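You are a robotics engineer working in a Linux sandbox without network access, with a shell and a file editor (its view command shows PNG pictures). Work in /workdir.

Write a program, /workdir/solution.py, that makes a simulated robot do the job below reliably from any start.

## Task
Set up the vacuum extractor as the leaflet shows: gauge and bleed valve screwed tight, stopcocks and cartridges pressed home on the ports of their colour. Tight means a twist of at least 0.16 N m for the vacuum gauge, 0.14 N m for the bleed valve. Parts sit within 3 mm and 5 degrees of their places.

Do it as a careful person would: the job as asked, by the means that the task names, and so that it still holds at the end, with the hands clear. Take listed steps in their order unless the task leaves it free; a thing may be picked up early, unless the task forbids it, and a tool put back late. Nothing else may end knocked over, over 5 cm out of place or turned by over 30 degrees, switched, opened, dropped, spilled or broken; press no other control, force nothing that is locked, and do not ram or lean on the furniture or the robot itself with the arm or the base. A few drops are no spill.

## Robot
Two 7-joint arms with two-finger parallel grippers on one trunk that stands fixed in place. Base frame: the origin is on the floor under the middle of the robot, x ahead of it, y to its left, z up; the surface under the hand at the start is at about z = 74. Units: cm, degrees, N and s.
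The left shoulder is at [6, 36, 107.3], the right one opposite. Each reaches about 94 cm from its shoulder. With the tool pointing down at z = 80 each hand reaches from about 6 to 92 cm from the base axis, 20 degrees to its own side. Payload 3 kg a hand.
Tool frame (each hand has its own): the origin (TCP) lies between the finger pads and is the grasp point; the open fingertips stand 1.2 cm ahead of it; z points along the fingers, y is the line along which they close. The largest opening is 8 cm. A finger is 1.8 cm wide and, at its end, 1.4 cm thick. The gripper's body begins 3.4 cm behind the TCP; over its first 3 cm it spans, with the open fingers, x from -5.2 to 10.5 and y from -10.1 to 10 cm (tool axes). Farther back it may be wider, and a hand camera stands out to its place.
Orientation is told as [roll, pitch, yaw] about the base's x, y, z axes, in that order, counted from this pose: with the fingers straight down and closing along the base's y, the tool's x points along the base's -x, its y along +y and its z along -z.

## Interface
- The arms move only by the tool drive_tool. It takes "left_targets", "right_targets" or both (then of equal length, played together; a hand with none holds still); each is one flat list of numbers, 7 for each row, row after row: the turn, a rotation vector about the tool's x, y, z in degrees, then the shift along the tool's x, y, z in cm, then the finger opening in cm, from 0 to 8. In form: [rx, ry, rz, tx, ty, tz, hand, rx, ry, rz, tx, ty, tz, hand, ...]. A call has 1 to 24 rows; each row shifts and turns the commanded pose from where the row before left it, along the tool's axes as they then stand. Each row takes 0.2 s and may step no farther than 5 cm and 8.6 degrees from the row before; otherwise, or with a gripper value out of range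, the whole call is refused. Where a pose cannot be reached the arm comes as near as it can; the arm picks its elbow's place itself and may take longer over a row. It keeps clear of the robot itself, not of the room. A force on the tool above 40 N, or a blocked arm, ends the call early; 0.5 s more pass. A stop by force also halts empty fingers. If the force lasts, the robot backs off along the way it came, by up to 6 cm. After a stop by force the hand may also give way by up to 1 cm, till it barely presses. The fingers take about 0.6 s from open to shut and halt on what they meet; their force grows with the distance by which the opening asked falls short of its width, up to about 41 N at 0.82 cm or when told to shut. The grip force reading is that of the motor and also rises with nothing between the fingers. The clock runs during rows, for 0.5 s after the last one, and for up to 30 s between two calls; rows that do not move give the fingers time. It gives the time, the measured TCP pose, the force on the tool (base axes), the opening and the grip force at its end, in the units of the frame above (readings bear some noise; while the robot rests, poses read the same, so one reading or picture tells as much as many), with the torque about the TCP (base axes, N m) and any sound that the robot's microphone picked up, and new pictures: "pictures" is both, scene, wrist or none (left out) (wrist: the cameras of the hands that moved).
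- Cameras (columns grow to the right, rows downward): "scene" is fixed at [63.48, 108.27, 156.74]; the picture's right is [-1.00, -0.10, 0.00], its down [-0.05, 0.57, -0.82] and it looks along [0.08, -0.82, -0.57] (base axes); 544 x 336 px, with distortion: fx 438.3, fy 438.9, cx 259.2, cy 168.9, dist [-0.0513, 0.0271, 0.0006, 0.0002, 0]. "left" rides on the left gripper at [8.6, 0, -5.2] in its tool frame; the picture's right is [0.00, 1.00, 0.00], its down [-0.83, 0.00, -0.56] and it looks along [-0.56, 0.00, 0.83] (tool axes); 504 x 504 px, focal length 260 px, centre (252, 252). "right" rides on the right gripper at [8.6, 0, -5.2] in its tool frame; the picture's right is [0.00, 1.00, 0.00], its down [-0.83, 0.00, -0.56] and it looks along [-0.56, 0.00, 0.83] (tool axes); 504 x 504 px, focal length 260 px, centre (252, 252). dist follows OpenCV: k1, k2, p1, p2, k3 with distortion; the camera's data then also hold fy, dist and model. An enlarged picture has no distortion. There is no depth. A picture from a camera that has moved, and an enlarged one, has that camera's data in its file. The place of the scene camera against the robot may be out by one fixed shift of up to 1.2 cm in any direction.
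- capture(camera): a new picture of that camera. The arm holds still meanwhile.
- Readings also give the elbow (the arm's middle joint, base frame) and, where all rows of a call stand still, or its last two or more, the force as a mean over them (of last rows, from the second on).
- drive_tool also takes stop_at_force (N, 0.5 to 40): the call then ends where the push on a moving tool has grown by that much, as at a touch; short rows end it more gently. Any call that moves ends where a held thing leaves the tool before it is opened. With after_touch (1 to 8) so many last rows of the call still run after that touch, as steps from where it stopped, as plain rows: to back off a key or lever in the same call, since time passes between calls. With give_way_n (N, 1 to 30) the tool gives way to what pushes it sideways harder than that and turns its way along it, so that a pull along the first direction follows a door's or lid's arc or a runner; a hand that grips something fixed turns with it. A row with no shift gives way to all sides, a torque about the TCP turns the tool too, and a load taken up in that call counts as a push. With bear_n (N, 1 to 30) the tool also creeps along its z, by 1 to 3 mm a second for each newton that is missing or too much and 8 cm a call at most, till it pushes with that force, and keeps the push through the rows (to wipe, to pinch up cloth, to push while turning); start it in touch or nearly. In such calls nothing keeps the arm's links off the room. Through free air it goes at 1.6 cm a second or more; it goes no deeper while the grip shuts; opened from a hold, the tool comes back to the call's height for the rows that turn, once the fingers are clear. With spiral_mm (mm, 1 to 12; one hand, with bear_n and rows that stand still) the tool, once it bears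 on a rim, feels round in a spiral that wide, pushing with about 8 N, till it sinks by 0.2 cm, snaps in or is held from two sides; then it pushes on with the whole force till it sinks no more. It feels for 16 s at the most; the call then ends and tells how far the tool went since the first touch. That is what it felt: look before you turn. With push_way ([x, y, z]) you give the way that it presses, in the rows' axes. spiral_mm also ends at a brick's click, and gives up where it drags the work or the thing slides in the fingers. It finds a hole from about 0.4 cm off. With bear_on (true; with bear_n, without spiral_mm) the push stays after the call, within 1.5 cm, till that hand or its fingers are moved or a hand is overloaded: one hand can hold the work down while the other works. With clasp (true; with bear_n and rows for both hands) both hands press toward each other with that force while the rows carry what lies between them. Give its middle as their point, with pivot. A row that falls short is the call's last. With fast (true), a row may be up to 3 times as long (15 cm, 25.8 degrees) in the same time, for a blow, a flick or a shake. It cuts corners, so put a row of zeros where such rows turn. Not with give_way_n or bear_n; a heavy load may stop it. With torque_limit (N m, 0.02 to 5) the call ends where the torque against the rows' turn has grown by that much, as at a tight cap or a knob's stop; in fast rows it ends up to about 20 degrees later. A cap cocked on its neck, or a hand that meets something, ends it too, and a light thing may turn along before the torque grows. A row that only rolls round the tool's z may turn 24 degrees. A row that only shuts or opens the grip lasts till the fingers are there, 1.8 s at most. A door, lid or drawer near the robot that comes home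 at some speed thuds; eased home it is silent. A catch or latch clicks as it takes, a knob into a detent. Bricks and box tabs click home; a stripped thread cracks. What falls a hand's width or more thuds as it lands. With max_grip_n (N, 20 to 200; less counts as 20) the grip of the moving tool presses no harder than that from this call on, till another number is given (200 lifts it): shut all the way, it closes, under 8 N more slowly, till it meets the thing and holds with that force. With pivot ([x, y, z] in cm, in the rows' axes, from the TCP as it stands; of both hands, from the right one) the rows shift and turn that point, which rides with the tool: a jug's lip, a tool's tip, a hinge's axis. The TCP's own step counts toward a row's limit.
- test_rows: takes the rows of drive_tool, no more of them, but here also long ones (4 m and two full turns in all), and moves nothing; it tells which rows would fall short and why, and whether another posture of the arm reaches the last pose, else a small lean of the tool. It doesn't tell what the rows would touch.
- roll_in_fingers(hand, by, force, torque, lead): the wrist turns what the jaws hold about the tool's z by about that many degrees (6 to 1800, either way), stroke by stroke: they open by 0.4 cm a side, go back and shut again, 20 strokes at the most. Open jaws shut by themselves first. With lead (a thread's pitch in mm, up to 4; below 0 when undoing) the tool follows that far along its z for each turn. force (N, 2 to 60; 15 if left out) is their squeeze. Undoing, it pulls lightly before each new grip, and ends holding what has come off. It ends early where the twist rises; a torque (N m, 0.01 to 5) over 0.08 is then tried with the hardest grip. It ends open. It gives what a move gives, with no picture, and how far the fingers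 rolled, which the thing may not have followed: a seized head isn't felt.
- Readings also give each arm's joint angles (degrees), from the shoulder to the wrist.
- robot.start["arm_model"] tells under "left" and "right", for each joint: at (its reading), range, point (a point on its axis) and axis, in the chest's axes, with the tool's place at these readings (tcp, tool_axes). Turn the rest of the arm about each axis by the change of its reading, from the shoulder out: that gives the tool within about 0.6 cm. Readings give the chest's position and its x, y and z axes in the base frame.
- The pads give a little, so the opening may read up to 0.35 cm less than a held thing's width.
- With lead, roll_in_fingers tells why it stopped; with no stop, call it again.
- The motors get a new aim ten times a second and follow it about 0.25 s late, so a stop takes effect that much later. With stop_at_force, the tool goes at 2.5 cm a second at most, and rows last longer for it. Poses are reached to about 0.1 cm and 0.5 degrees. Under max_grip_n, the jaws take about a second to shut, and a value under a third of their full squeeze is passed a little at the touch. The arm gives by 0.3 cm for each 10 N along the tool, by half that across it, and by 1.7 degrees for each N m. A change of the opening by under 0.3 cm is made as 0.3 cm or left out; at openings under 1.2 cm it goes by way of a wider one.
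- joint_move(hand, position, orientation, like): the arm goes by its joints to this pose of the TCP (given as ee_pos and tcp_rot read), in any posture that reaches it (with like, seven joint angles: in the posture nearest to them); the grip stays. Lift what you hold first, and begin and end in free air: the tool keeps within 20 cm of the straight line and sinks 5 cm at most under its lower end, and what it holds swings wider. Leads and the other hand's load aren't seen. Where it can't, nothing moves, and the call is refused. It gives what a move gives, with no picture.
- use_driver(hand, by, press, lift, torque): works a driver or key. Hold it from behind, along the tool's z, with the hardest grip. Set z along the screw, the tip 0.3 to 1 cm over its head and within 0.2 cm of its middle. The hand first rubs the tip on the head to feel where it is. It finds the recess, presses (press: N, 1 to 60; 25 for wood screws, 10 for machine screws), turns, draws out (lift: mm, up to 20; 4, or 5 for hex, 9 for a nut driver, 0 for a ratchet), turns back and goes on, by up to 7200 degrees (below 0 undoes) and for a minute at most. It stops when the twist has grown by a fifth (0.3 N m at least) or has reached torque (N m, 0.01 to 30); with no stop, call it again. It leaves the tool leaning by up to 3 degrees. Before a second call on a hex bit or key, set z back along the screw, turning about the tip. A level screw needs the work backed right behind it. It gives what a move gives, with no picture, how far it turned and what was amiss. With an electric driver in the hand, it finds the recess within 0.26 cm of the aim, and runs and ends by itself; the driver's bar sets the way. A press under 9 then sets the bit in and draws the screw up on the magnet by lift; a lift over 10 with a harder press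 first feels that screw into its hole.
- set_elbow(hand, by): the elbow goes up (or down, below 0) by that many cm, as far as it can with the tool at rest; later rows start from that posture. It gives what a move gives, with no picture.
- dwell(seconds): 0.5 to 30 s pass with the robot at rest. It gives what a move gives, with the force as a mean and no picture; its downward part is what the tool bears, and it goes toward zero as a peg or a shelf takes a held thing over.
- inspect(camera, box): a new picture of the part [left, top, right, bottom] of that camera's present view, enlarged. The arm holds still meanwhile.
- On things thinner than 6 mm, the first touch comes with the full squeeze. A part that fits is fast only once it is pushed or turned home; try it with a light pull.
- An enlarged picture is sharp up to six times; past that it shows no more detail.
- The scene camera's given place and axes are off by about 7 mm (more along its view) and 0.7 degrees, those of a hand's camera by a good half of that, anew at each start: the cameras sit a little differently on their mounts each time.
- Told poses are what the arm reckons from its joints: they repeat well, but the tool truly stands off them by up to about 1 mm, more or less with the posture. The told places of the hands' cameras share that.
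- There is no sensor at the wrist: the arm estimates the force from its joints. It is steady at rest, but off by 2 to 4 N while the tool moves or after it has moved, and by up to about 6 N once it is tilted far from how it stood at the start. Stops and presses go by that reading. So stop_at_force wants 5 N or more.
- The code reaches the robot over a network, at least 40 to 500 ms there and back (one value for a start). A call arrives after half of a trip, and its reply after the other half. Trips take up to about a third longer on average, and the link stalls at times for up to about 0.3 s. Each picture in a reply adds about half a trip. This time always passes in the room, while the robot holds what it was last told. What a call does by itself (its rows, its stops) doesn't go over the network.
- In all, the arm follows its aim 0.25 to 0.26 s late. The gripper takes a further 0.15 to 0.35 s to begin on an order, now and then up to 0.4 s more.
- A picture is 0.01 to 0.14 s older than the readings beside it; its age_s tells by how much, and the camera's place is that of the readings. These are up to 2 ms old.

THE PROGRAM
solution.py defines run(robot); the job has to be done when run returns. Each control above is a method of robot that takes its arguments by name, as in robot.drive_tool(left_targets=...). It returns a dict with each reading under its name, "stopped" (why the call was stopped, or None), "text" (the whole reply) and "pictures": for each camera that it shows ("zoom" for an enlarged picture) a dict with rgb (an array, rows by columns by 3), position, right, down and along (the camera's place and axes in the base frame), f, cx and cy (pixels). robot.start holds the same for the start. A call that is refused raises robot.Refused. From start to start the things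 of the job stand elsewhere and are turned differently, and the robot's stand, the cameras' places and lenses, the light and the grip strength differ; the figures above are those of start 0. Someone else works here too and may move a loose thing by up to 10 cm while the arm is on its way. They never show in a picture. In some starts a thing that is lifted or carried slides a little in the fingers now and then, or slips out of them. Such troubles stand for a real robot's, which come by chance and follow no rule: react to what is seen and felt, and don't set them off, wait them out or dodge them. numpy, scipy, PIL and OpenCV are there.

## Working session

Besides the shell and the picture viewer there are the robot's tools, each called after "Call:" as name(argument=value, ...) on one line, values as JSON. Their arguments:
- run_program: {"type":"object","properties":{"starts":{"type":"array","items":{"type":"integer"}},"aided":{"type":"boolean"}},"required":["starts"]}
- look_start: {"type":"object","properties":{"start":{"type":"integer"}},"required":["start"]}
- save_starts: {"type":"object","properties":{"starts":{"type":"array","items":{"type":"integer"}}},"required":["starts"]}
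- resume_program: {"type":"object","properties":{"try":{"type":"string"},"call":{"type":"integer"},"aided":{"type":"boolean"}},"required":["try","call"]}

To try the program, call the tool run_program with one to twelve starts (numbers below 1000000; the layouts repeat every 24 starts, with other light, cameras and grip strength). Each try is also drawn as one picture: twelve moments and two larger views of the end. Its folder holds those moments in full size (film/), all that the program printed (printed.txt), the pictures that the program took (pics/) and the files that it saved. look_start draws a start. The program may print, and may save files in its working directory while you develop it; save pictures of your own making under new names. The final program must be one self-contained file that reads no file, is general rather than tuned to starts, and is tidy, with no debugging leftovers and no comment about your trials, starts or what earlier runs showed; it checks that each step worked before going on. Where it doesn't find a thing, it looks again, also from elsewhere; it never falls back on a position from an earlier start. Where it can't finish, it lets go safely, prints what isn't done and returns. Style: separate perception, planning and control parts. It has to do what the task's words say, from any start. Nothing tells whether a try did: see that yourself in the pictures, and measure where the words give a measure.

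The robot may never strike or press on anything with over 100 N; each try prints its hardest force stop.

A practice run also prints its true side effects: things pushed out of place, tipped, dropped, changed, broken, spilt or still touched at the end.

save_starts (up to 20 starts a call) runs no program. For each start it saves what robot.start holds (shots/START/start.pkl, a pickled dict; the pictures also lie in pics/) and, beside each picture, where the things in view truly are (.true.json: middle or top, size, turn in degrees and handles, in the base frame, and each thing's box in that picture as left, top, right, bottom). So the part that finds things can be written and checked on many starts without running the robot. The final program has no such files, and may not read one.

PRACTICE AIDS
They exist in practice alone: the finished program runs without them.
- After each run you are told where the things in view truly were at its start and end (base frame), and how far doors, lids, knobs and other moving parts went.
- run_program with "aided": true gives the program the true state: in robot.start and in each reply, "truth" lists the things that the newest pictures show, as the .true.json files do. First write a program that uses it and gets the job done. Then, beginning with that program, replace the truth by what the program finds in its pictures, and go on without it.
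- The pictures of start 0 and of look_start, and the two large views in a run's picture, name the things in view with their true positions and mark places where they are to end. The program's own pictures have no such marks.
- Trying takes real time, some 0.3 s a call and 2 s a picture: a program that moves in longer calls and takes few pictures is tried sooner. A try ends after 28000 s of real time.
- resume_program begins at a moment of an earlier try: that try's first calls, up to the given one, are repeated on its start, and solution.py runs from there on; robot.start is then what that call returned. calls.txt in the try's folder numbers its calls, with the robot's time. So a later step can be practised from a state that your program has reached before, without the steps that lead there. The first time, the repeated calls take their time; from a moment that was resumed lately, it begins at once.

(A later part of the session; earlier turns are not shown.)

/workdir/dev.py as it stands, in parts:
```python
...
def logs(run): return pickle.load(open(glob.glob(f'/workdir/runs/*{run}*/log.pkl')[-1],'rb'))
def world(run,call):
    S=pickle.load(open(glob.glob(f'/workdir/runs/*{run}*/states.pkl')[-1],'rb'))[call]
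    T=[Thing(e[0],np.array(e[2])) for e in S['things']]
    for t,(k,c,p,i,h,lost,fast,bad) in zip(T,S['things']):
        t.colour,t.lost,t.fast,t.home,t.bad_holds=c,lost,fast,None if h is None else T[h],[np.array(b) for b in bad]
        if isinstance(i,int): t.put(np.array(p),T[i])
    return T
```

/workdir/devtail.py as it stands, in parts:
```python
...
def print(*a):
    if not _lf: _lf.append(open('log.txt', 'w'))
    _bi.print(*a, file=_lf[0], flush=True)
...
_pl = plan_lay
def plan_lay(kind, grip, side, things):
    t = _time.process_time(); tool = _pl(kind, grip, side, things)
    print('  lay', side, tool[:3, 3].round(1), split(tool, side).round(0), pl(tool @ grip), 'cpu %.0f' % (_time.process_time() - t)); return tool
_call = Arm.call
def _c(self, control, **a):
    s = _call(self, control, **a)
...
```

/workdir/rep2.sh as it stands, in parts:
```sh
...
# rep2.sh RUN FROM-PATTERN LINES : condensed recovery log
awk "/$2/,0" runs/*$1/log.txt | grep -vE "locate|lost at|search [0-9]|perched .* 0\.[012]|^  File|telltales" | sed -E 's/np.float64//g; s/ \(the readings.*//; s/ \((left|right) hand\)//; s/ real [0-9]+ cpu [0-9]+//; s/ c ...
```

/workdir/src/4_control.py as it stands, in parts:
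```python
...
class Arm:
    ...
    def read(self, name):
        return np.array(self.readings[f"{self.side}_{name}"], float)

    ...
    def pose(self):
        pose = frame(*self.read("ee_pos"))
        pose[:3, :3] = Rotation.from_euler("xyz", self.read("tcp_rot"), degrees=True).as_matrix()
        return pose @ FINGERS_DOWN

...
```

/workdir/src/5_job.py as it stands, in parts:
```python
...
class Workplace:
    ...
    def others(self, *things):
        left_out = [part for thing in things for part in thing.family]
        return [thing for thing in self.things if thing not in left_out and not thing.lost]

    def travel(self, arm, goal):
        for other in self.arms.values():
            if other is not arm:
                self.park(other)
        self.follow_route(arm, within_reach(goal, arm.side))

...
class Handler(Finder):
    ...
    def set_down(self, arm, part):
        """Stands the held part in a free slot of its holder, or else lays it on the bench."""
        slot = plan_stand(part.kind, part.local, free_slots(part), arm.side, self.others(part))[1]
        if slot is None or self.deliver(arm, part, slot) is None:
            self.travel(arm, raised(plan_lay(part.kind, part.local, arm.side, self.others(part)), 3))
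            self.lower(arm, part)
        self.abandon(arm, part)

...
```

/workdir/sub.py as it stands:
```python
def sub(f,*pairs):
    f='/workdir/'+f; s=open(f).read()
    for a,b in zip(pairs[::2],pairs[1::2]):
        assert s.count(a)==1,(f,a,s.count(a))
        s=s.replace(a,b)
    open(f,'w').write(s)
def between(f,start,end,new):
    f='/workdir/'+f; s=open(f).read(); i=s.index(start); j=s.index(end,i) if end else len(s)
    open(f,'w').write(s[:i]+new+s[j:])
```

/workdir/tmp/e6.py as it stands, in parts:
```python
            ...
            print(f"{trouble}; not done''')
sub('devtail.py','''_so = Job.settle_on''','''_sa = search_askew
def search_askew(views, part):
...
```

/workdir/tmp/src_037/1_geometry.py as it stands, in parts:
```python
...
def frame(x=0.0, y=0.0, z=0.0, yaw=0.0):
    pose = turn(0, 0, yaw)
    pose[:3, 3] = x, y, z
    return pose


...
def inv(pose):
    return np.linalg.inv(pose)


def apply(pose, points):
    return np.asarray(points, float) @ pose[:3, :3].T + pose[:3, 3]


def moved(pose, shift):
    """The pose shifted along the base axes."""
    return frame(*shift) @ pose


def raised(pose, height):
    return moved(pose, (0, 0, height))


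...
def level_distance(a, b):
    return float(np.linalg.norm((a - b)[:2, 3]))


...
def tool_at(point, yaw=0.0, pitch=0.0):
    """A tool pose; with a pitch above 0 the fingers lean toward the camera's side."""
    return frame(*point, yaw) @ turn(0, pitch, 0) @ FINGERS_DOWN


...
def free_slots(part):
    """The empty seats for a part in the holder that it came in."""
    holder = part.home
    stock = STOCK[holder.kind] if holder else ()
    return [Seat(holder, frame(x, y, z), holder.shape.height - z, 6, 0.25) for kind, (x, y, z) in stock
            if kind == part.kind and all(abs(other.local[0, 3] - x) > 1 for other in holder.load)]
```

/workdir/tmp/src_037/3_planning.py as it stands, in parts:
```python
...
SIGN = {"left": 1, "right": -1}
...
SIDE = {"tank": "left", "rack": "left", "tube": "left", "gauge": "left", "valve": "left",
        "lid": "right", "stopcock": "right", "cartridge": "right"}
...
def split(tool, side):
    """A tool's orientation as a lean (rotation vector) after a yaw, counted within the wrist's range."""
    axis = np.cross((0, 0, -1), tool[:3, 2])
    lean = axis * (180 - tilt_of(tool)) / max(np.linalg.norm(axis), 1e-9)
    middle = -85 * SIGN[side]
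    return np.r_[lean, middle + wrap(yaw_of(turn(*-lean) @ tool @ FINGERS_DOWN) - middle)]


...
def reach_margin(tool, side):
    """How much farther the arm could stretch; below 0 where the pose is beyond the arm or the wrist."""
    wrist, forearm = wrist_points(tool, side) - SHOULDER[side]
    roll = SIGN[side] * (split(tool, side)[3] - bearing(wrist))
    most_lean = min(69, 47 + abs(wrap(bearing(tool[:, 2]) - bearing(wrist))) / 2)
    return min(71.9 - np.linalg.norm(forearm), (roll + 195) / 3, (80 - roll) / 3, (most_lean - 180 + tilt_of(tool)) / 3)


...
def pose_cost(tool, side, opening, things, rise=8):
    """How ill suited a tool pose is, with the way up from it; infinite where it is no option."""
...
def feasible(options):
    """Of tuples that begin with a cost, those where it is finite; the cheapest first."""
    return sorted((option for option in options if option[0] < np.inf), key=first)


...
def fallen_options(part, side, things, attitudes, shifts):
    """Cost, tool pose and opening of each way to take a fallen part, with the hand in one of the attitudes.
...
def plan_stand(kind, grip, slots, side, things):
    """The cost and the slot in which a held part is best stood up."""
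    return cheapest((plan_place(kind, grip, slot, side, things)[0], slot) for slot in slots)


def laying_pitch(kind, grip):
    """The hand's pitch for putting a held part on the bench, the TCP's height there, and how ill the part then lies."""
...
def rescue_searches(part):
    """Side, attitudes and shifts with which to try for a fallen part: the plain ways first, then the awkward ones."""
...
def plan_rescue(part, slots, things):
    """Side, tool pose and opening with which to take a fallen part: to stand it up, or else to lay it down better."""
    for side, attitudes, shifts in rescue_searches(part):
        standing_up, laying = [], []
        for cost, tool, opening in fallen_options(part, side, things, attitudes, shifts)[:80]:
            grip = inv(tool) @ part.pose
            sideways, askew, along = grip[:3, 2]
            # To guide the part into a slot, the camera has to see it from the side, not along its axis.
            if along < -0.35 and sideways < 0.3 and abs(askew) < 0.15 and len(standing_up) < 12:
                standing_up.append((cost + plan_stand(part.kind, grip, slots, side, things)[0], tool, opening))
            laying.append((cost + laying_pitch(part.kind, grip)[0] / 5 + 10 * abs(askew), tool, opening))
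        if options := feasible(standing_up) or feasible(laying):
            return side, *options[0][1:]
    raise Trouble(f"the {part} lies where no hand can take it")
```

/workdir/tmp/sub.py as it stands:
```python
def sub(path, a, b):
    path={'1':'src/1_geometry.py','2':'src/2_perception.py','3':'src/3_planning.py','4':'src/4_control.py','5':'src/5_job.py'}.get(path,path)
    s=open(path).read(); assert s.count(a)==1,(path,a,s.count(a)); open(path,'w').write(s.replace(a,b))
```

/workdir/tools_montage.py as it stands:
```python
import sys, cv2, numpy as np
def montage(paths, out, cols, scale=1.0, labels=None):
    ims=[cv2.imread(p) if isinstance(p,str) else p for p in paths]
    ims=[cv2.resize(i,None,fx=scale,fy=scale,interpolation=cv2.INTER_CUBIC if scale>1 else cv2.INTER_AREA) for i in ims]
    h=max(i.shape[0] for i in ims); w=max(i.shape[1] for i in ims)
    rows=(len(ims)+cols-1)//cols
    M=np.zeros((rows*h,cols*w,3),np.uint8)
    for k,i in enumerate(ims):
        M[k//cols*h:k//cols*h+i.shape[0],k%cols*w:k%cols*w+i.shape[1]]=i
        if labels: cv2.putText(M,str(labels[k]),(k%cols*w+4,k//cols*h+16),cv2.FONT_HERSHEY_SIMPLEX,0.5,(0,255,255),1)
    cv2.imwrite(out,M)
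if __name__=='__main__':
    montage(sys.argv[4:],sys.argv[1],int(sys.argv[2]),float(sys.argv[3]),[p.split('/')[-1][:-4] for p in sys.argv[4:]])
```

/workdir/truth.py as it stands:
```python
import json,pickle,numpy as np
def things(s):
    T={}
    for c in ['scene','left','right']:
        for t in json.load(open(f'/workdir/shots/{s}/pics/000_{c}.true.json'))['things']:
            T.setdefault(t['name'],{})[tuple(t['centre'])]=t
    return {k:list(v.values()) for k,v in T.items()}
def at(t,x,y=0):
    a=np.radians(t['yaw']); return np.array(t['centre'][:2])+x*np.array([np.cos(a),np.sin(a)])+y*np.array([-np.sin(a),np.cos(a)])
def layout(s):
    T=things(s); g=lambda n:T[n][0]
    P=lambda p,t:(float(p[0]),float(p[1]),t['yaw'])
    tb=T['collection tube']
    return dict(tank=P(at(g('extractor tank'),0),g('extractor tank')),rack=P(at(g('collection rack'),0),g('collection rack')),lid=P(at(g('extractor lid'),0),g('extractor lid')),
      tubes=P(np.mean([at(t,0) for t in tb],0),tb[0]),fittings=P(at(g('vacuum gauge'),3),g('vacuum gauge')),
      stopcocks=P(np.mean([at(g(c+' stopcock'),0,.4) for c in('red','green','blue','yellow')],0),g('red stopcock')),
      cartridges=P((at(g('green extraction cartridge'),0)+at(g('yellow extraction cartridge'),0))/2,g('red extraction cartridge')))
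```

```bash
cd /workdir; for s in 177 178 184 186 187 188; do echo "## $s"; grep -vE '^  \[[0-9]+\] |^    (drive|roll_|grasp|inserted)|^  calib|^== [^f]|lost at' runs/043_start$s/log.txt | cut -c1-150 | head -12; done; echo "## 181"; grep -vE '^  \[[0-9]+\] |^    (drive|roll_|grasp|inserted)|^  calib|lost at' runs/043_start181/log.txt | sed -E 's/ real [0-9]+ cpu [0-9]+//' | cut -c1-130 | head -70
```

```text
## 177
the blue stopcock slipped in the fingers
== find blue stopcock call 274 t 705 real 1143 cpu 93
  FOUND blue stopcock on None mid [ 61.9 -17.3  74.7] (60.17 -17.21 74.83 | dir -5 tilt 94.2) truth 
  rescue right lean [ -1. -15.  -0.  -5.] hold [ 0.18 -0.88  2.88] axis in tool [-0.94  0.    0.33] 2.0 cpu 1
  lay right [ 60.  -39.   75.5] [14. -8.  0. 60.] (58.51 -41.58 74.71 | dir 60 tilt 89.6) cpu 1
== find blue stopcock call 335 t 904 real 1479 cpu 181
  FOUND blue stopcock on None mid [ 59.5 -39.9  74.6] (58.59 -41.42 74.65 | dir 59 tilt 91.7) truth 
  rescue right lean [-45.  27.   0.  59.] hold [ 0.19 -1.    3.13] axis in tool [-0.64 -0.   -0.77] 2.0 cpu 2
== find blue stopcock call 360 t 1006 real 1697 cpu 255
  FOUND blue stopcock on stopcock holder mid [ 71.2 -26.6  76.3] (71.16 -26.61 74.59 | dir -26 tilt 0.1) truth 
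DONE
## 178
the rack slipped in the fingers
== find rack call 63 t 171 real 233 cpu 29
  FOUND rack on None mid [58.6 34.5 79. ] (58.58 34.53 74.00 | dir -0 tilt 0.0) truth 
DONE
## 184
the red stopcock slipped in the fingers
== find red stopcock call 216 t 603 real 975 cpu 66
  FOUND red stopcock on None mid [ 69.7 -16.4  74.6] (70.24 -18.06 74.58 | dir 109 tilt 89.7) truth 
  rescue right lean [  0.   0.   0. 132.] hold [-0.71  0.15  3.02] axis in tool [-0.92 -0.39 -0.01] 3.0 cpu 5
  lay right [ 60.  -33.   75.4] [-3.  2.  0. 60.] (57.83 -36.33 74.65 | dir 57 tilt 86.7) cpu 1
the red stopcock slipped in the fingers
== find red stopcock call 244 t 728 real 1215 cpu 151
  FOUND red stopcock on None mid [ 61.5 -22.1  74.6] (59.79 -22.59 74.67 | dir 17 tilt 91.0) truth 
  rescue right lean [-4. 14.  0. 17.] hold [-0.97 -0.12  3.04] axis in tool [-0.97  0.   -0.24] 2.75 cpu 1
  lay right [ 60.  -33.   75.5] [-14.   8.   0.  60.] (58.23 -35.43 74.72 | dir 61 tilt 89.4) cpu 1
the red stopcock slipped in the fingers
== find red stopcock call 264 t 823 real 1425 cpu 223
## 186
DONE
## 187
the green stopcock slipped in the fingers
== find green stopcock call 254 t 690 real 1083 cpu 82
  FOUND green stopcock on None mid [ 65.9 -33.4  74.6] (64.71 -34.64 74.63 | dir 47 tilt 90.7) truth 
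  rescue right lean [-11.  10.   0.  47.] hold [ 0.99 -0.14  3.04] axis in tool [-0.97 -0.   -0.25] 2.75 cpu 1
  lay right [ 60.  -39.   75.5] [-16.   9.   0.  60.] (58.81 -41.84 74.70 | dir 60 tilt 89.2) cpu 2
== find green stopcock call 299 t 855 real 1365 cpu 169
  FOUND green stopcock on None mid [ 59.6 -40.3  74.6] (58.73 -41.85 74.62 | dir 60 tilt 91.0) truth 
  rescue right lean [-45.  26.   0.  60.] hold [ 1.07 -0.14  3.14] axis in tool [-0.63  0.   -0.78] 2.75 cpu 1
== find green stopcock call 323 t 959 real 1587 cpu 241
  FOUND green stopcock on stopcock holder mid [ 73.2 -28.7  76.4] (73.24 -28.68 74.61 | dir -40 tilt 0.2) truth 
DONE
## 188
DONE
## 181
== rack call 38 t 107
== tank call 38 t 107
the rack slipped in the fingers
== find rack call 65 t 170
  FOUND rack on None mid [59.8 35.5 79. ] (59.82 35.50 74.00 | dir -0 tilt 0.0) truth 
== tank call 69 t 178
== tube call 88 t 230
== tube call 106 t 268
== tube call 123 t 303
== tube call 140 t 340
== lid call 157 t 373
== tank call 157 t 373
== gauge call 192 t 456
== valve call 216 t 620
== red stopcock call 238 t 751
== yellow stopcock call 258 t 795
== green stopcock call 277 t 834
== blue stopcock call 296 t 876
the blue stopcock slipped in the fingers
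== find blue stopcock call 309 t 904
  FOUND blue stopcock on None mid [56.2 -3.2 74.7] (54.68 -2.39 74.66 | dir -26 tilt 89.5) truth 
  rescue right lean [ 31.  42.   0. -36.] hold [-0.97 -0.16  3.1 ] axis in tool [-0.6   0.17 -0.78] 3.0 cpu 4
the fingers did not close on the blue stopcock as they should
== find blue stopcock call 341 t 1021
  FOUND blue stopcock on None mid [53.2 -3.  74.7] (51.78 -1.99 74.68 | dir -34 tilt 90.5) truth 
  rescue right lean [  0. -27.   0.   0.] hold [-0.99 -0.04  1.84] axis in tool [-0.74 -0.55  0.39] 3.5 cpu 4
  lay right [ 60.  -42.   75.5] [14. -8.  0. 60.] (59.11 -42.76 74.94 | dir 62 tilt 91.7) cpu 2
== find blue stopcock call 369 t 1157
  FOUND blue stopcock on None mid [ 60.1 -41.3  74.6] (59.31 -42.80 74.63 | dir 62 tilt 89.6) truth 
  rescue right lean [ 0.  0.  0. 62.] hold [-0.74 -0.19  3.  ] axis in tool [-1.   -0.   -0.01] 2.75 cpu 2
  lay right [ 60.  -42.   75.4] [ 2. -1.  0. 60.] (58.23 -44.36 74.80 | dir 61 tilt 90.8) cpu 2
== find blue stopcock call 390 t 1264
  FOUND blue stopcock on None mid [ 59.1 -42.9  74.6] (58.22 -44.45 74.55 | dir 61 tilt 87.2) truth 
  rescue right lean [13. -7.  0. 61.] hold [-0.88 -0.15  2.99] axis in tool [-0.98  0.    0.21] 2.75 cpu 1
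  lay right [ 60.  -42.   75.5] [14. -8.  0. 60.] (58.25 -44.34 74.77 | dir 61 tilt 90.0) cpu 1
== find blue stopcock call 410 t 1362
  FOUND blue stopcock on None mid [ 59.1 -42.8  74.7] (58.25 -44.35 74.62 | dir 61 tilt 88.9) truth 
  rescue right lean [13. -7.  0. 61.] hold [-0.9  -0.12  2.96] axis in tool [-0.97 -0.    0.24] 2.75 cpu 2
  lay right [ 60.  -42.   75.5] [14. -8.  0. 60.] (58.23 -44.40 74.67 | dir 61 tilt 89.2) cpu 2
== find blue stopcock call 430 t 1467
  FOUND blue stopcock on None mid [ 59.1 -42.9  74.6] (58.26 -44.46 74.61 | dir 62 tilt 90.2) truth 
  rescue right lean [ 0.  0.  0. 62.] hold [-0.79 -0.17  3.  ] axis in tool [-1. -0.  0.] 2.75 cpu 2
the blue stopcock could not be stood up
  lay right [ 60.  -42.   75.4] [ 2. -1.  0. 60.] (58.24 -44.39 74.70 | dir 61 tilt 89.9) cpu 2
== find blue stopcock call 451 t 1573
  FOUND blue stopcock on None mid [ 59.1 -42.9  74.6] (58.21 -44.43 74.60 | dir 61 tilt 89.4) truth 
  rescue right lean [ 0.  0.  0. 61.] hold [-0.77 -0.18  3.01] axis in tool [-1.   -0.   -0.01] 2.75 cpu 1
  lay right [ 60.  -42.   75.3] [ 0.  0.  0. 60.] (58.14 -44.50 74.72 | dir 61 tilt 90.5) cpu 1
== find blue stopcock call 471 t 1675
  FOUND blue stopcock on None mid [ 59.  -43.1  74.7] (58.12 -44.59 74.59 | dir 61 tilt 87.7) truth 
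  rescue right lean [ 0.  0.  0. 61.] hold [-0.69 -0.2   3.02] axis in tool [-1.    0.   -0.04] 2.75 cpu 1
  lay right [ 60.  -42.   75.4] [ 3. -2.  0. 60.] (58.28 -44.36 74.79 | dir 62 tilt 90.5) cpu 2
== find blue stopcock call 491 t 1771
  FOUND blue stopcock on None mid [ 59.  -42.9  74.6] (58.23 -44.41 74.61 | dir 62 tilt 90.2) truth 
  rescue right lean [ 0.  0.  0. 62.] hold [-0.8  -0.17  3.  ] axis in tool [-1. -0.  0.] 2.75 cpu 1
  lay right [ 60.  -42.   75.4] [ 0.  0.  0. 60.] (58.13 -44.40 74.64 | dir 60 tilt 89.6) cpu 2
== find blue stopcock call 511 t 1868
  FOUND blue stopcock on None mid [ 59.  -42.9  74.6] (58.16 -44.46 74.60 | dir 60 tilt 89.2) truth 
  rescue right lean [13. -7.  0. 60.] hold [-0.94 -0.12  2.96] axis in tool [-0.97  0.    0.25] 2.75 cpu 2
  lay right [ 60.  -42.   75.6] [14. -8.  0. 60.] (58.18 -44.32 74.64 | dir 60 tilt 89.5) cpu 2
== find blue stopcock call 531 t 1972
  FOUND blue stopcock on None mid [ 59.1 -42.8  74.6] (58.27 -44.32 74.63 | dir 60 tilt 90.6) truth 
  rescue right lean [ 0.  0.  0. 60.] hold [-0.8  -0.17  2.99] axis in tool [-1.    0.    0.01] 2.75 cpu 2
the blue stopcock could not be stood up
  lay right [ 60.  -42.   75.3] [ 0.  0.  0. 60.] (58.22 -44.39 74.64 | dir 61 tilt 89.7) cpu 2
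== find blue stopcock call 552 t 2075
  FOUND blue stopcock on None mid [ 59.1 -42.9  74.6] (58.22 -44.41 74.59 | dir 61 tilt 89.9) truth 
  rescue right lean [ 0.  0.  0. 61.] hold [-0.8  -0.16  3.  ] axis in tool [-1.  0. -0.] 2.75 cpu 1
  lay right [ 60.  -42.   75.3] [ 0.  0.  0. 60.] (58.17 -44.43 74.82 | dir 61 tilt 90.7) cpu 2
== find blue stopcock call 572 t 2180
```

```bash
cd /workdir
for d in runs/0*; do [ -f $d/log.txt ] || continue; grep -q "FORCED\|MODE" $d/log.txt && continue; grep -q "== valve" $d/log.txt || continue; echo "run"; grep -E "slipped in the fingers" $d/log.txt | grep -v Trouble | sed -E 's/the (red |yellow |green |blue )?//; s/ slipped.*//' | sort -u; done | sort | uniq -c
python - <<'E'
import re,glob,collections
c=collections.Counter(); n=collections.Counter(); ex=collections.defaultdict(list)
for f in sorted(glob.glob('runs/0*/log.txt')):
    t=open(f).read()
    if 'FORCED' in t or 'MODE' in t: continue
    for m in re.finditer(r'measure_held (?:red |yellow |green |blue )?(\w+) (\S+) .*change \[([^\]]*)\] rot \[([^\]]*)\]',t):
        ch=[float(x) for x in m[3].split()]; ro=[float(x) for x in m[4].split()]; n[m[1]]+=1
        if abs(ch[2])>0.25 and 'rescue' not in t[max(0,m.start()-900):m.start()]: c[m[1]]+=1; ex[m[1]].append(ch[2])
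print(dict(n)); print(dict(ex))
E
grep -B4 "stopcock slipped" runs/043_start{177,181,184,187}/log.txt -h | grep -E "drive|slipped" | cut -c1-170
```

```text
      2 rack
     69 run
      6 stopcock
      3 tank
{'rack': 80, 'lid': 84, 'tube': 280, 'gauge': 70, 'valve': 69, 'stopcock': 327, 'cartridge': 270}
{'lid': [0.44, 0.59, -0.32, 0.51, 0.26, 0.44, 0.75], 'rack': [0.53, 0.38], 'cartridge': [0.74, 0.84, 0.78, 0.82, 0.73], 'stopcock': [0.34, 0.48]}
    drive {}  call 270 t 698.2 [71.43, -15.93, 91.39] [0.2, 0.1, 87.9] F [2.1, 1.6, 0.7] Tz -0.06 o 0.0 22.3 row 5 (right hand): the held thing left the tool thud
the blue stopcock slipped in the fingers
    drive {}  call 305 t 895.8 [63.6, -5.83, 91.56] [-0.2, 0.1, 90.9] F [0.9, -1.2, 0.6] Tz -0.01 o 0.0 33.7 row 11 (right hand): the held thing left the tool thud
the blue stopcock slipped in the fingers
    drive {}  call 212 t 595.9 [73.22, -17.45, 91.31] [-0.1, -0.2, 80.3] F [-0.6, 0.2, -0.4] Tz 0.09 o 0.0 27.5 row 5 (right hand): the held thing left the tool thud
the red stopcock slipped in the fingers
    drive {}  call 241 t 722.3 [62.41, -28.18, 88.55] [0.9, 2.7, 78.9] F [0.2, 1.5, -0.6] Tz 0.07 o 0.0 26.7 row 12 (right hand): the held thing left the tool thud
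the red stopcock slipped in the fingers
    drive {}  call 261 t 817.6 [61.72, -26.34, 88.67] [0.0, 14.3, 33.8] F [-0.6, 0.6, 1.8] Tz -0.25 o 0.0 26.4 row 7 (right hand): the held thing left the tool thud
the red stopcock slipped in the fingers
    drive {}  call 250 t 682.5 [73.13, -28.33, 91.29] [-0.2, 0.4, 28.5] F [0.2, -1.8, -0.9] Tz -0.24 o 0.0 19.5 row 5 (right hand): the held thing left the tool thud
the green stopcock slipped in the fingers
```

```bash
cd /workdir && cat > tmp/r1.py <<'E'
from dev import *
T=world('043_start181',390); part=[t for t in T if t.lost][0]; things=[t for t in T if t is not part]
L=[p for p in logs('043_start181') if p['tag'].startswith('settle') and 369<p['call']<390]
part.pose=L[-1]['poses'][0]; print(part, part.pose.round(2), len(part.bad_holds))
slots=free_slots(part); print([s.pose[:3,3].round(1) for s in slots])
side,att,sh=next(rescue_searches(part))
for a in att: print(split(a,side).round(0), round(reach_margin(moved(a,apply(part.pose,(0,0,3))+(0,0,1)),side),1), end='; ')
print()
for cost,tool,opening in fallen_options(part,side,things,att,sh)[:80]:
    g=inv(tool)@part.pose
    if g[2,2]<-0.35: print(round(cost,1),split(tool,side).round(0),g[:3,2].round(2),opening,round(plan_stand(part.kind,g,slots,side,things)[0],1))
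for y in (-33,-36,-39,-42):
    t=tool_at((60,y,76.5),60,52); print(y,round(reach_margin(t,'right'),2),round(pose_cost(t,'right',8.0,things),1))
E
OMP_NUM_THREADS=1 python -c "exec(open('tmp/r1.py').read())" | cut -c1-900 | head -30
```

```text
blue stopcock [[-2.300e-01 -8.500e-01  4.700e-01  5.931e+01]
 [ 1.300e-01  4.500e-01  8.800e-01 -4.280e+01]
 [-9.600e-01  2.600e-01  1.000e-02  7.463e+01]
 [ 0.000e+00  0.000e+00  0.000e+00  1.000e+00]] 1
[array([ 70.2, -16.5,  74.6]), array([ 70.3, -21. ,  74.6]), array([ 70.5, -25.5,  74.6]), array([ 70.6, -30. ,  74.6])]
[ 0.  0.  0. 62.] 16.4; [-13.   7.   0.  62.] 18.0; [-24.  13.   0.  62.] 14.0; [-35.  19.   0.  62.] 9.7; [-46.  25.   0.  62.] 5.7; [13. -7.  0. 62.] 18.0; [ 24. -13.   0.  62.] 14.0; [  0.   0.   0. 242.] -17.0; [ 13.  -7.   0. 242.] -18.8; [ 24. -13.   0. 242.] -20.2; [ 35. -19.   0. 242.] -21.6; [ 46. -25.   0. 242.] -22.8; [-13.   7.   0. 242.] -15.4; [-24.  13.   0. 242.] -14.3; 
6.7 [-24.  13.   0.  62.] [-0.89 -0.   -0.46] 2.75 inf
6.8 [-24.  13.   0.  62.] [-0.89 -0.   -0.46] 2.75 inf
7.0 [-24.  13.   0.  62.] [-0.89 -0.   -0.46] 2.75 inf
7.0 [-35.  19.   0.  62.] [-0.76 -0.   -0.65] 2.75 inf
7.0 [-46.  25.   0.  62.] [-0.61 -0.   -0.79] 2.75 inf
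7.2 [-24.  13.   0.  62.] [-0.89 -0.   -0.46] 2.75 inf
7.2 [-35.  19.   0.  62.] [-0.76 -0.   -0.65] 2.75 inf
7.2 [-46.  25.   0.  62.] [-0.61 -0.   -0.79] 2.75 inf
7.2 [-24.  13.   0.  62.] [-0.89 -0.   -0.46] 2.75 inf
7.4 [-24.  13.   0.  62.] [-0.89 -0.   -0.46] 2.75 inf
7.5 [-24.  13.   0.  62.] [-0.89 -0.   -0.46] 2.75 inf
7.5 [-46.  25.   0.  62.] [-0.61 -0.   -0.79] 2.75 inf
7.7 [-24.  13.   0.  62.] [-0.89 -0.   -0.46] 2.75 inf
7.7 [-46.  25.   0.  62.] [-0.61 -0.   -0.79] 2.75 inf
10.7 [-35.  19.   0.  62.] [-0.76 -0.   -0.65] 2.75 inf
10.7 [-46.  25.   0.  62.] [-0.61 -0.   -0.79] 2.75 3.0
10.8 [-35.  19.   0.  62.] [-0.76 -0.   -0.65] 2.75 inf
10.8 [-46.  25.   0.  62.] [-0.61 -0.   -0.79] 2.75 inf
11.2 [-35.  19.   0.  62.] [-0.76 -0.   -0.65] 2.75 inf
11.2 [-46.  25.   0.  62.] [-0.61 -0.   -0.79] 2.75 4.3
11.2 [-46.  25.   0.  62.] [-0.61 -0.   -0.79] 2.75 2.5
11.4 [-46.  25.   0.  62.] [-0.61 -0.   -0.79] 2.75 inf
11.4 [-46.  25.   0.  62.] [-0.61 -0.   -0.79] 2.75 3.8
11.5 [-46.  25.   0.  62.] [-0.61 -0.   -0.79] 2.75 inf
```

```bash
cd /workdir && python - <<'E'
exec(open('tmp/sub.py').read())
sub('3','''abs(askew) < 0.15 and len(standing_up) < 12:''','''abs(askew) < 0.15 and len(feasible(standing_up)) < 5:''')
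sub('3','''def plan_lay(kind, grip, side, things):
    """The tool pose that puts a held part on a clear patch of the bench, so that its own hand can take it well."""
    _, pitch, z = laying_pitch(kind, grip)
    spots = [np.array([x, y * SIGN[SIDE[kind]], z]) for x in range(60, 78, 3) for y in range(-6, 43, 3)]
''','''def plan_lay(kind, grip, side, things, start):
    """The tool pose that puts a held part on a clear patch away from the start, where its own hand can take it."""
    _, pitch, z = laying_pitch(kind, grip)
    spots = [np.array([x, y * SIGN[SIDE[kind]], z]) for x in range(60, 78, 3) for y in range(-6, 43, 3)]
    spots = [spot for spot in spots if level_distance(frame(*spot), start) > 5]
''')
sub('5','''            self.travel(arm, raised(plan_lay(part.kind, part.local, arm.side, self.others(part)), 3))
''','''            self.travel(arm, raised(plan_lay(part.kind, part.local, arm.side, self.others(part), arm.pose), 3))
''')
sub('devtail.py','def plan_lay(kind, grip, side, things):\n    t = _time.process_time(); tool = _pl(kind, grip, side, things)','def plan_lay(kind, grip, side, things, start):\n    t = _time.process_time(); tool = _pl(kind, grip, side, things, start)')
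E
grep -n "passed its limit" runs/043_start181/log.txt | cut -c1-200; grep -vE '^  \[[0-9]+\] (locate|tellt|search)|^    (roll_)|^  calib|lost at' runs/043_start181/log.txt | sed -E 's/ real [0-9]+ cpu [0-9]+//; s/ change .*rot/ rot/' | awk '/call 8[6-9][0-9] t|call 9[0-9][0-9] t/{p=1} p' | grep -v "perched.* 0\.[012]" | cut -c1-170 | head -48
```

```text
325:    drive {'stop_at_force': 6}  call 630 t 2487.1 [60.06, -41.95, 75.24] [-0.3, -0.3, 60.2] F [-0.6, -1.4, 0.9] Tz 0.03 o 1.87 43.3 row 7 (right hand): the force on the tool passed its limit at 40
403:    drive {'stop_at_force': 6}  call 772 t 3213.3 [60.02, -42.06, 75.25] [0.0, -1.9, 59.9] F [-0.1, -0.2, 1.0] Tz -0.01 o 1.87 43.0 row 7 (right hand): the force on the tool passed its limit at 40
467:    drive {}  call 889 t 3783.2 [59.98, -41.72, 75.93] [0.0, 52.2, 59.2] F [-0.6, 0.7, 1.9] Tz -0.01 o 1.12 43.0 row 3 (right hand): the force on the tool passed its limit at 40 N (the readings ar
    drive {'stop_at_force': 6}  call 874 t 3723.3 [59.97, -42.04, 75.34] [0.3, 3.7, 59.9] F [-0.7, -1.3, 1.5] Tz 0.17 o 1.87 43.1 row 7 (right hand): touch 
== find blue stopcock call 876 t 3727
  [230] settle blue stopcock True (58.09 -44.52 74.52 | dir 60 tilt 86.4) [(0.56, 86, np.float64(-0.05)), (0.56, 86, np.float64(-0.03)), (0.55, 90, np.float64(0.01))]
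  FOUND blue stopcock on None mid [ 59.  -43.   74.6] (58.09 -44.52 74.52 | dir 60 tilt 86.4) truth 
  rescue right lean [-45.  26.   0.  60.] hold [-0.93 -0.13  3.21] axis in tool [-0.56  0.   -0.83] 2.75 cpu 1
  [232] measure blue stopcock 0.37 (58.06 -44.46 74.52 | yaw -22.95 tilt 86.42) rot [-8.67 38.94 -3.19] blue
    drive {}  call 889 t 3783.2 [59.98, -41.72, 75.93] [0.0, 52.2, 59.2] F [-0.6, 0.7, 1.9] Tz -0.01 o 1.12 43.0 row 3 (right hand): the force on the tool passed its limi
    grasp blue stopcock o 1.12 call 889
  [233] measure_held blue stopcock 0.65 (58.36 -44.49 78.46 | yaw 149.38 tilt 82.38) rot [-62.85  -2.62 -99.44] 
  [234] measure_held blue stopcock 0.63 (71.04 -30.03 77.54 | yaw -123.34 tilt 2.47) rot [14.28  1.76 20.98] 
  [235] measure_seat stopcock holder 0.83 (70.37 -23.37 74.04 | yaw -88.08 tilt 0.01) rot [0.   0.   0.01] 
    drive {'stop_at_force': 6}  call 897 t 3832.3 [71.32, -29.85, 78.58] [1.1, -32.3, -166.2] F [1.2, -0.2, 1.5] Tz -0.08 o 1.12 42.8 row 3 (right hand): touch 
    drive {'stop_at_force': 12}  call 898 t 3834.3 [71.31, -29.92, 78.3] [1.4, -30.7, -166.3] F [-0.4, -0.5, 3.6] Tz 0.06 o 1.12 43.4 row 5 (right hand): touch 
    inserted stopcock holder (0.02 -0.02 1.66 | yaw 0.14 tilt 0.20) lean 32 yaw 194 o 1.12
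the blue stopcock stopped 0.5 cm short of its seat
  [236] measure_held blue stopcock 0.61 (70.57 -29.95 77.31 | yaw 172.51 tilt 0.92) rot [-0.83  0.93 -0.18] 
  [237] measure_seat stopcock holder 0.68 (70.38 -23.32 74.02 | yaw -87.98 tilt 0.01) rot [0.  0.  0.1] 
    drive {'stop_at_force': 6}  call 905 t 3852.9 [70.89, -30.93, 77.89] [1.0, -33.0, 103.3] F [0.0, -0.7, 1.0] Tz -0.01 o 1.12 43.1 row 4 (right hand): touch 
    inserted stopcock holder (-0.02 -0.00 0.04 | yaw 0.04 tilt 0.30) lean 33 yaw 104 o 1.12
== find blue stopcock call 907 t 3857
  FOUND blue stopcock on stopcock holder mid [ 70.7 -30.   76.4] (70.75 -30.04 74.65 | dir -116 tilt 0.3) truth 
  [245] measure blue stopcock 0.67 (70.74 -30.05 74.65 | yaw 123.90 tilt 0.11) rot [ 0.22  0.07 -0.39] blue
    grasp blue stopcock o 0.97 call 928
  [247] measure_held blue stopcock 0.75 (58.10 6.48 89.75 | yaw -90.93 tilt 0.23) rot [0.07 0.18 0.73] 
  [248] measure_seat lid 0.62 (58.08 13.06 83.32 | yaw -90.00 tilt 0.06) rot [-0.   -0.    0.03] 
    drive {'stop_at_force': 8}  call 936 t 3929.1 [58.16, 6.41, 91.23] [-0.2, -0.5, 90.7] F [0.7, -0.6, 1.0] Tz 0.03 o 0.97 43.4 row 4 (right hand): touch 
    inserted lid (-0.02 0.04 0.18 | yaw 0.17 tilt 0.11) lean 1 yaw 91 o 0.97
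    drive {'stop_at_force': 20}  call 937 t 3931.7 [58.15, 6.4, 91.11] [-0.2, -0.6, 90.7] F [-0.5, -1.0, 0.5] Tz 0.01 o 0.97 43.1 row 8 (right hand): touch snap
  [249] measure_seated blue stopcock 0.63 (58.09 6.45 86.96 | yaw -89.09 tilt 0.22) rot [0.08 0.16 0.91] 
== red cartridge call 941 t 3937
  [251] measure red cartridge 0.82 (84.36 -19.08 74.52 | yaw -123.30 tilt 0.12) rot [-0.08  0.08  0.  ] red
    grasp red cartridge o 1.44 call 948
  [253] measure_held red cartridge 0.70 (58.12 19.67 92.68 | yaw -159.90 tilt 0.66) rot [ 0.27 -0.28  0.11] 
  [254] measure_seat lid 0.73 (58.17 13.03 83.32 | yaw -89.86 tilt 0.04) rot [-0.    0.02  0.08] 
    drive {'stop_at_force': 12}  call 955 t 3969.1 [58.15, 19.65, 95.43] [0.5, 10.5, 160.1] F [0.2, -1.5, -1.1] Tz -0.07 o 1.44 42.8 row 5 (right hand): touch snap
    inserted lid (-0.01 0.04 0.24 | yaw -0.08 tilt 0.08) lean 11 yaw 160 o 1.44
  [255] measure_seated red cartridge 0.80 (58.15 19.61 89.56 | yaw -159.86 tilt 0.28) rot [ 0.27  0.12 -0.  ] 
== yellow cartridge call 959 t 3974
  [257] measure yellow cartridge 0.12 (79.33 -26.53 74.51 | yaw -123.31 tilt 0.03) rot [-0.02 -0.01 -0.  ] yellow
the yellow cartridge is not in its place
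== find yellow cartridge call 964 t 3987
  FOUND yellow cartridge on cartridge holder mid [ 79.2 -26.6  78.2] (79.31 -26.45 74.47 | dir -133 tilt 3.0) truth 
  [262] measure yellow cartridge 0.60 (79.25 -26.41 74.48 | yaw -123.67 tilt 3.05) rot [ 0.1   0.07 -0.21] yellow
    grasp yellow cartridge o 1.44 call 979
  [264] measure_held yellow cartridge 0.73 (58.09 15.83 92.36 | yaw -149.65 tilt 0.31) rot [-0.11 -0.5   0.  ] 
  [265] measure_seat lid 0.72 (58.18 13.03 83.30 | yaw -89.95 tilt 0.06) rot [0.01 0.01 0.03] 
    drive {'stop_at_force': 12}  call 986 t 4041.3 [58.24, 15.89, 95.27] [-0.2, 0.2, 60.0] F [-0.1, -1.5, 0.3] Tz 0.0 o 1.44 42.9 row 5 (right hand): touch snap
    inserted lid (-0.06 -0.01 -0.02 | yaw -0.20 tilt 0.31) lean 0 yaw 60 o 1.44
```

```bash
cd /workdir && ls && wc -l src/*.py && cat exp.sh && cat tmp/b3.py && cat body.py
```

```text
_e.py
_t.py
_v.py
body.py
dev.py
devtail.py
exp.sh
fit0.py
lib0.py
m_all.py
m_all2.py
m_hand.py
m_lid.py
m_rack.py
m_side.py
pick.py
pics
refine.py
rep.sh
rep2.sh
runs
shots
show.py
solution.py
src
st2py.py
start0
sub.py
t1.py
t_find.py
t_held.py
t_held2.py
t_mc.py
t_mcplot.py
t_plan.py
t_plan2.py
t_pose.py
t_search.py
t_spin.py
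t_tank.py
tmp
tools_montage.py
truth.py
  468 src/1_geometry.py
  446 src/2_perception.py
  413 src/3_planning.py
  112 src/4_control.py
  606 src/5_job.py
 2045 total
#!/bin/sh
cat src/[1-5]_*.py devtail.py ${1:-body.py} > solution.py && python -c "import solution"
SEED = 3; MODES = ['r', 'lg', 'lg', 'r', 'rlg']; TRIES = 6

def run(robot):
    J = Job(Counted(robot)); rng = np.random.default_rng(int(abs(robot.start['left_ee_pos'][0]) * 1000) + SEED)
    mode = MODES[int(rng.integers(len(MODES)))]; print('MODE', mode); fails = []
    def attempt(part, base, spot, slip):
        if len(fails) > 1: return
        if slip: SLIPS[part] = int(rng.choice([1, 2, 3, 4, 5, 6, 7, 8, 9, 10, 11, 13] if part.kind not in LONG else [6, 8, 10, 11, 12, 13, 14]))
        try: J.install(part, base, spot); print('RESULT ok', part, 'slip' if slip else ''); return True
        except Exception:
            print('RESULT FAIL', part, _tb.format_exc()[-300:]); SLIPS.pop(part, None); fails.append(part)
            J.leave(); part.lost = False
            if part.carrier is not None: part.put(part.pose, None)
    try:
        J.find_things(); J.draw_tank(); tank, rack, lid = map(J.the, ('tank', 'rack', 'lid'))
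        if 'r' in mode or 't' in mode or apart(plan_tank(tank, J.others(tank, rack)), tank.pose)[0] > 3:
            if attempt(rack, tank, frame(0, 0, TANK_FLOOR), 'r' in mode) and 't' in mode:
                for tube, x in list(zip(J.every('tube'), sorted(PORTS, key=abs)))[:3]: attempt(tube, rack, frame(x, 0, RACK_BASE), True)
        if set(mode) & set('lgsc'):
            J.draw_tank()
            if attempt(lid, tank, frame(0, 0, TANK_RIM - LID_UNDERSIDE), 'l' in mode):
                if 'g' in mode:
                    if rack.carrier is None: pass
                    for kind, x in BOSSES.items(): attempt(J.the(kind), lid, frame(x, 0, BOSS_TOP - STEM), True)
                if 's' in mode or 'c' in mode:
                    ok = []
                    for part in sorted(J.every('stopcock'), key=lambda part: J.ports[part.colour])[:3]:
                        if attempt(part, lid, frame(J.ports[part.colour], 0, STOPCOCK_FOOT), 's' in mode): ok.append(part.colour)
                    if 'c' in mode:
                        for part in sorted(J.every('cartridge'), key=lambda part: J.ports[part.colour]):
                            if part.colour in ok: attempt(part, lid, frame(J.ports[part.colour], 0, CARTRIDGE_FOOT), True)
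        J.leave(); print('DONE')
    except Exception:
        print(_tb.format_exc()[-900:])
    mark(J, 'end'); dump()

def run(robot):
    J = Job(Counted(robot))
    try:
        for name, step in J.steps: step()
        print('DONE')
    except Exception:
        print(_tb.format_exc()[-900:])
        for arm in J.arms.values(): say(arm, 'end'); keep(arm.look(), 'end')
    try: J.leave()
    except Exception: print(_tb.format_exc()[-900:])
    mark(J, 'end'); dump()
```

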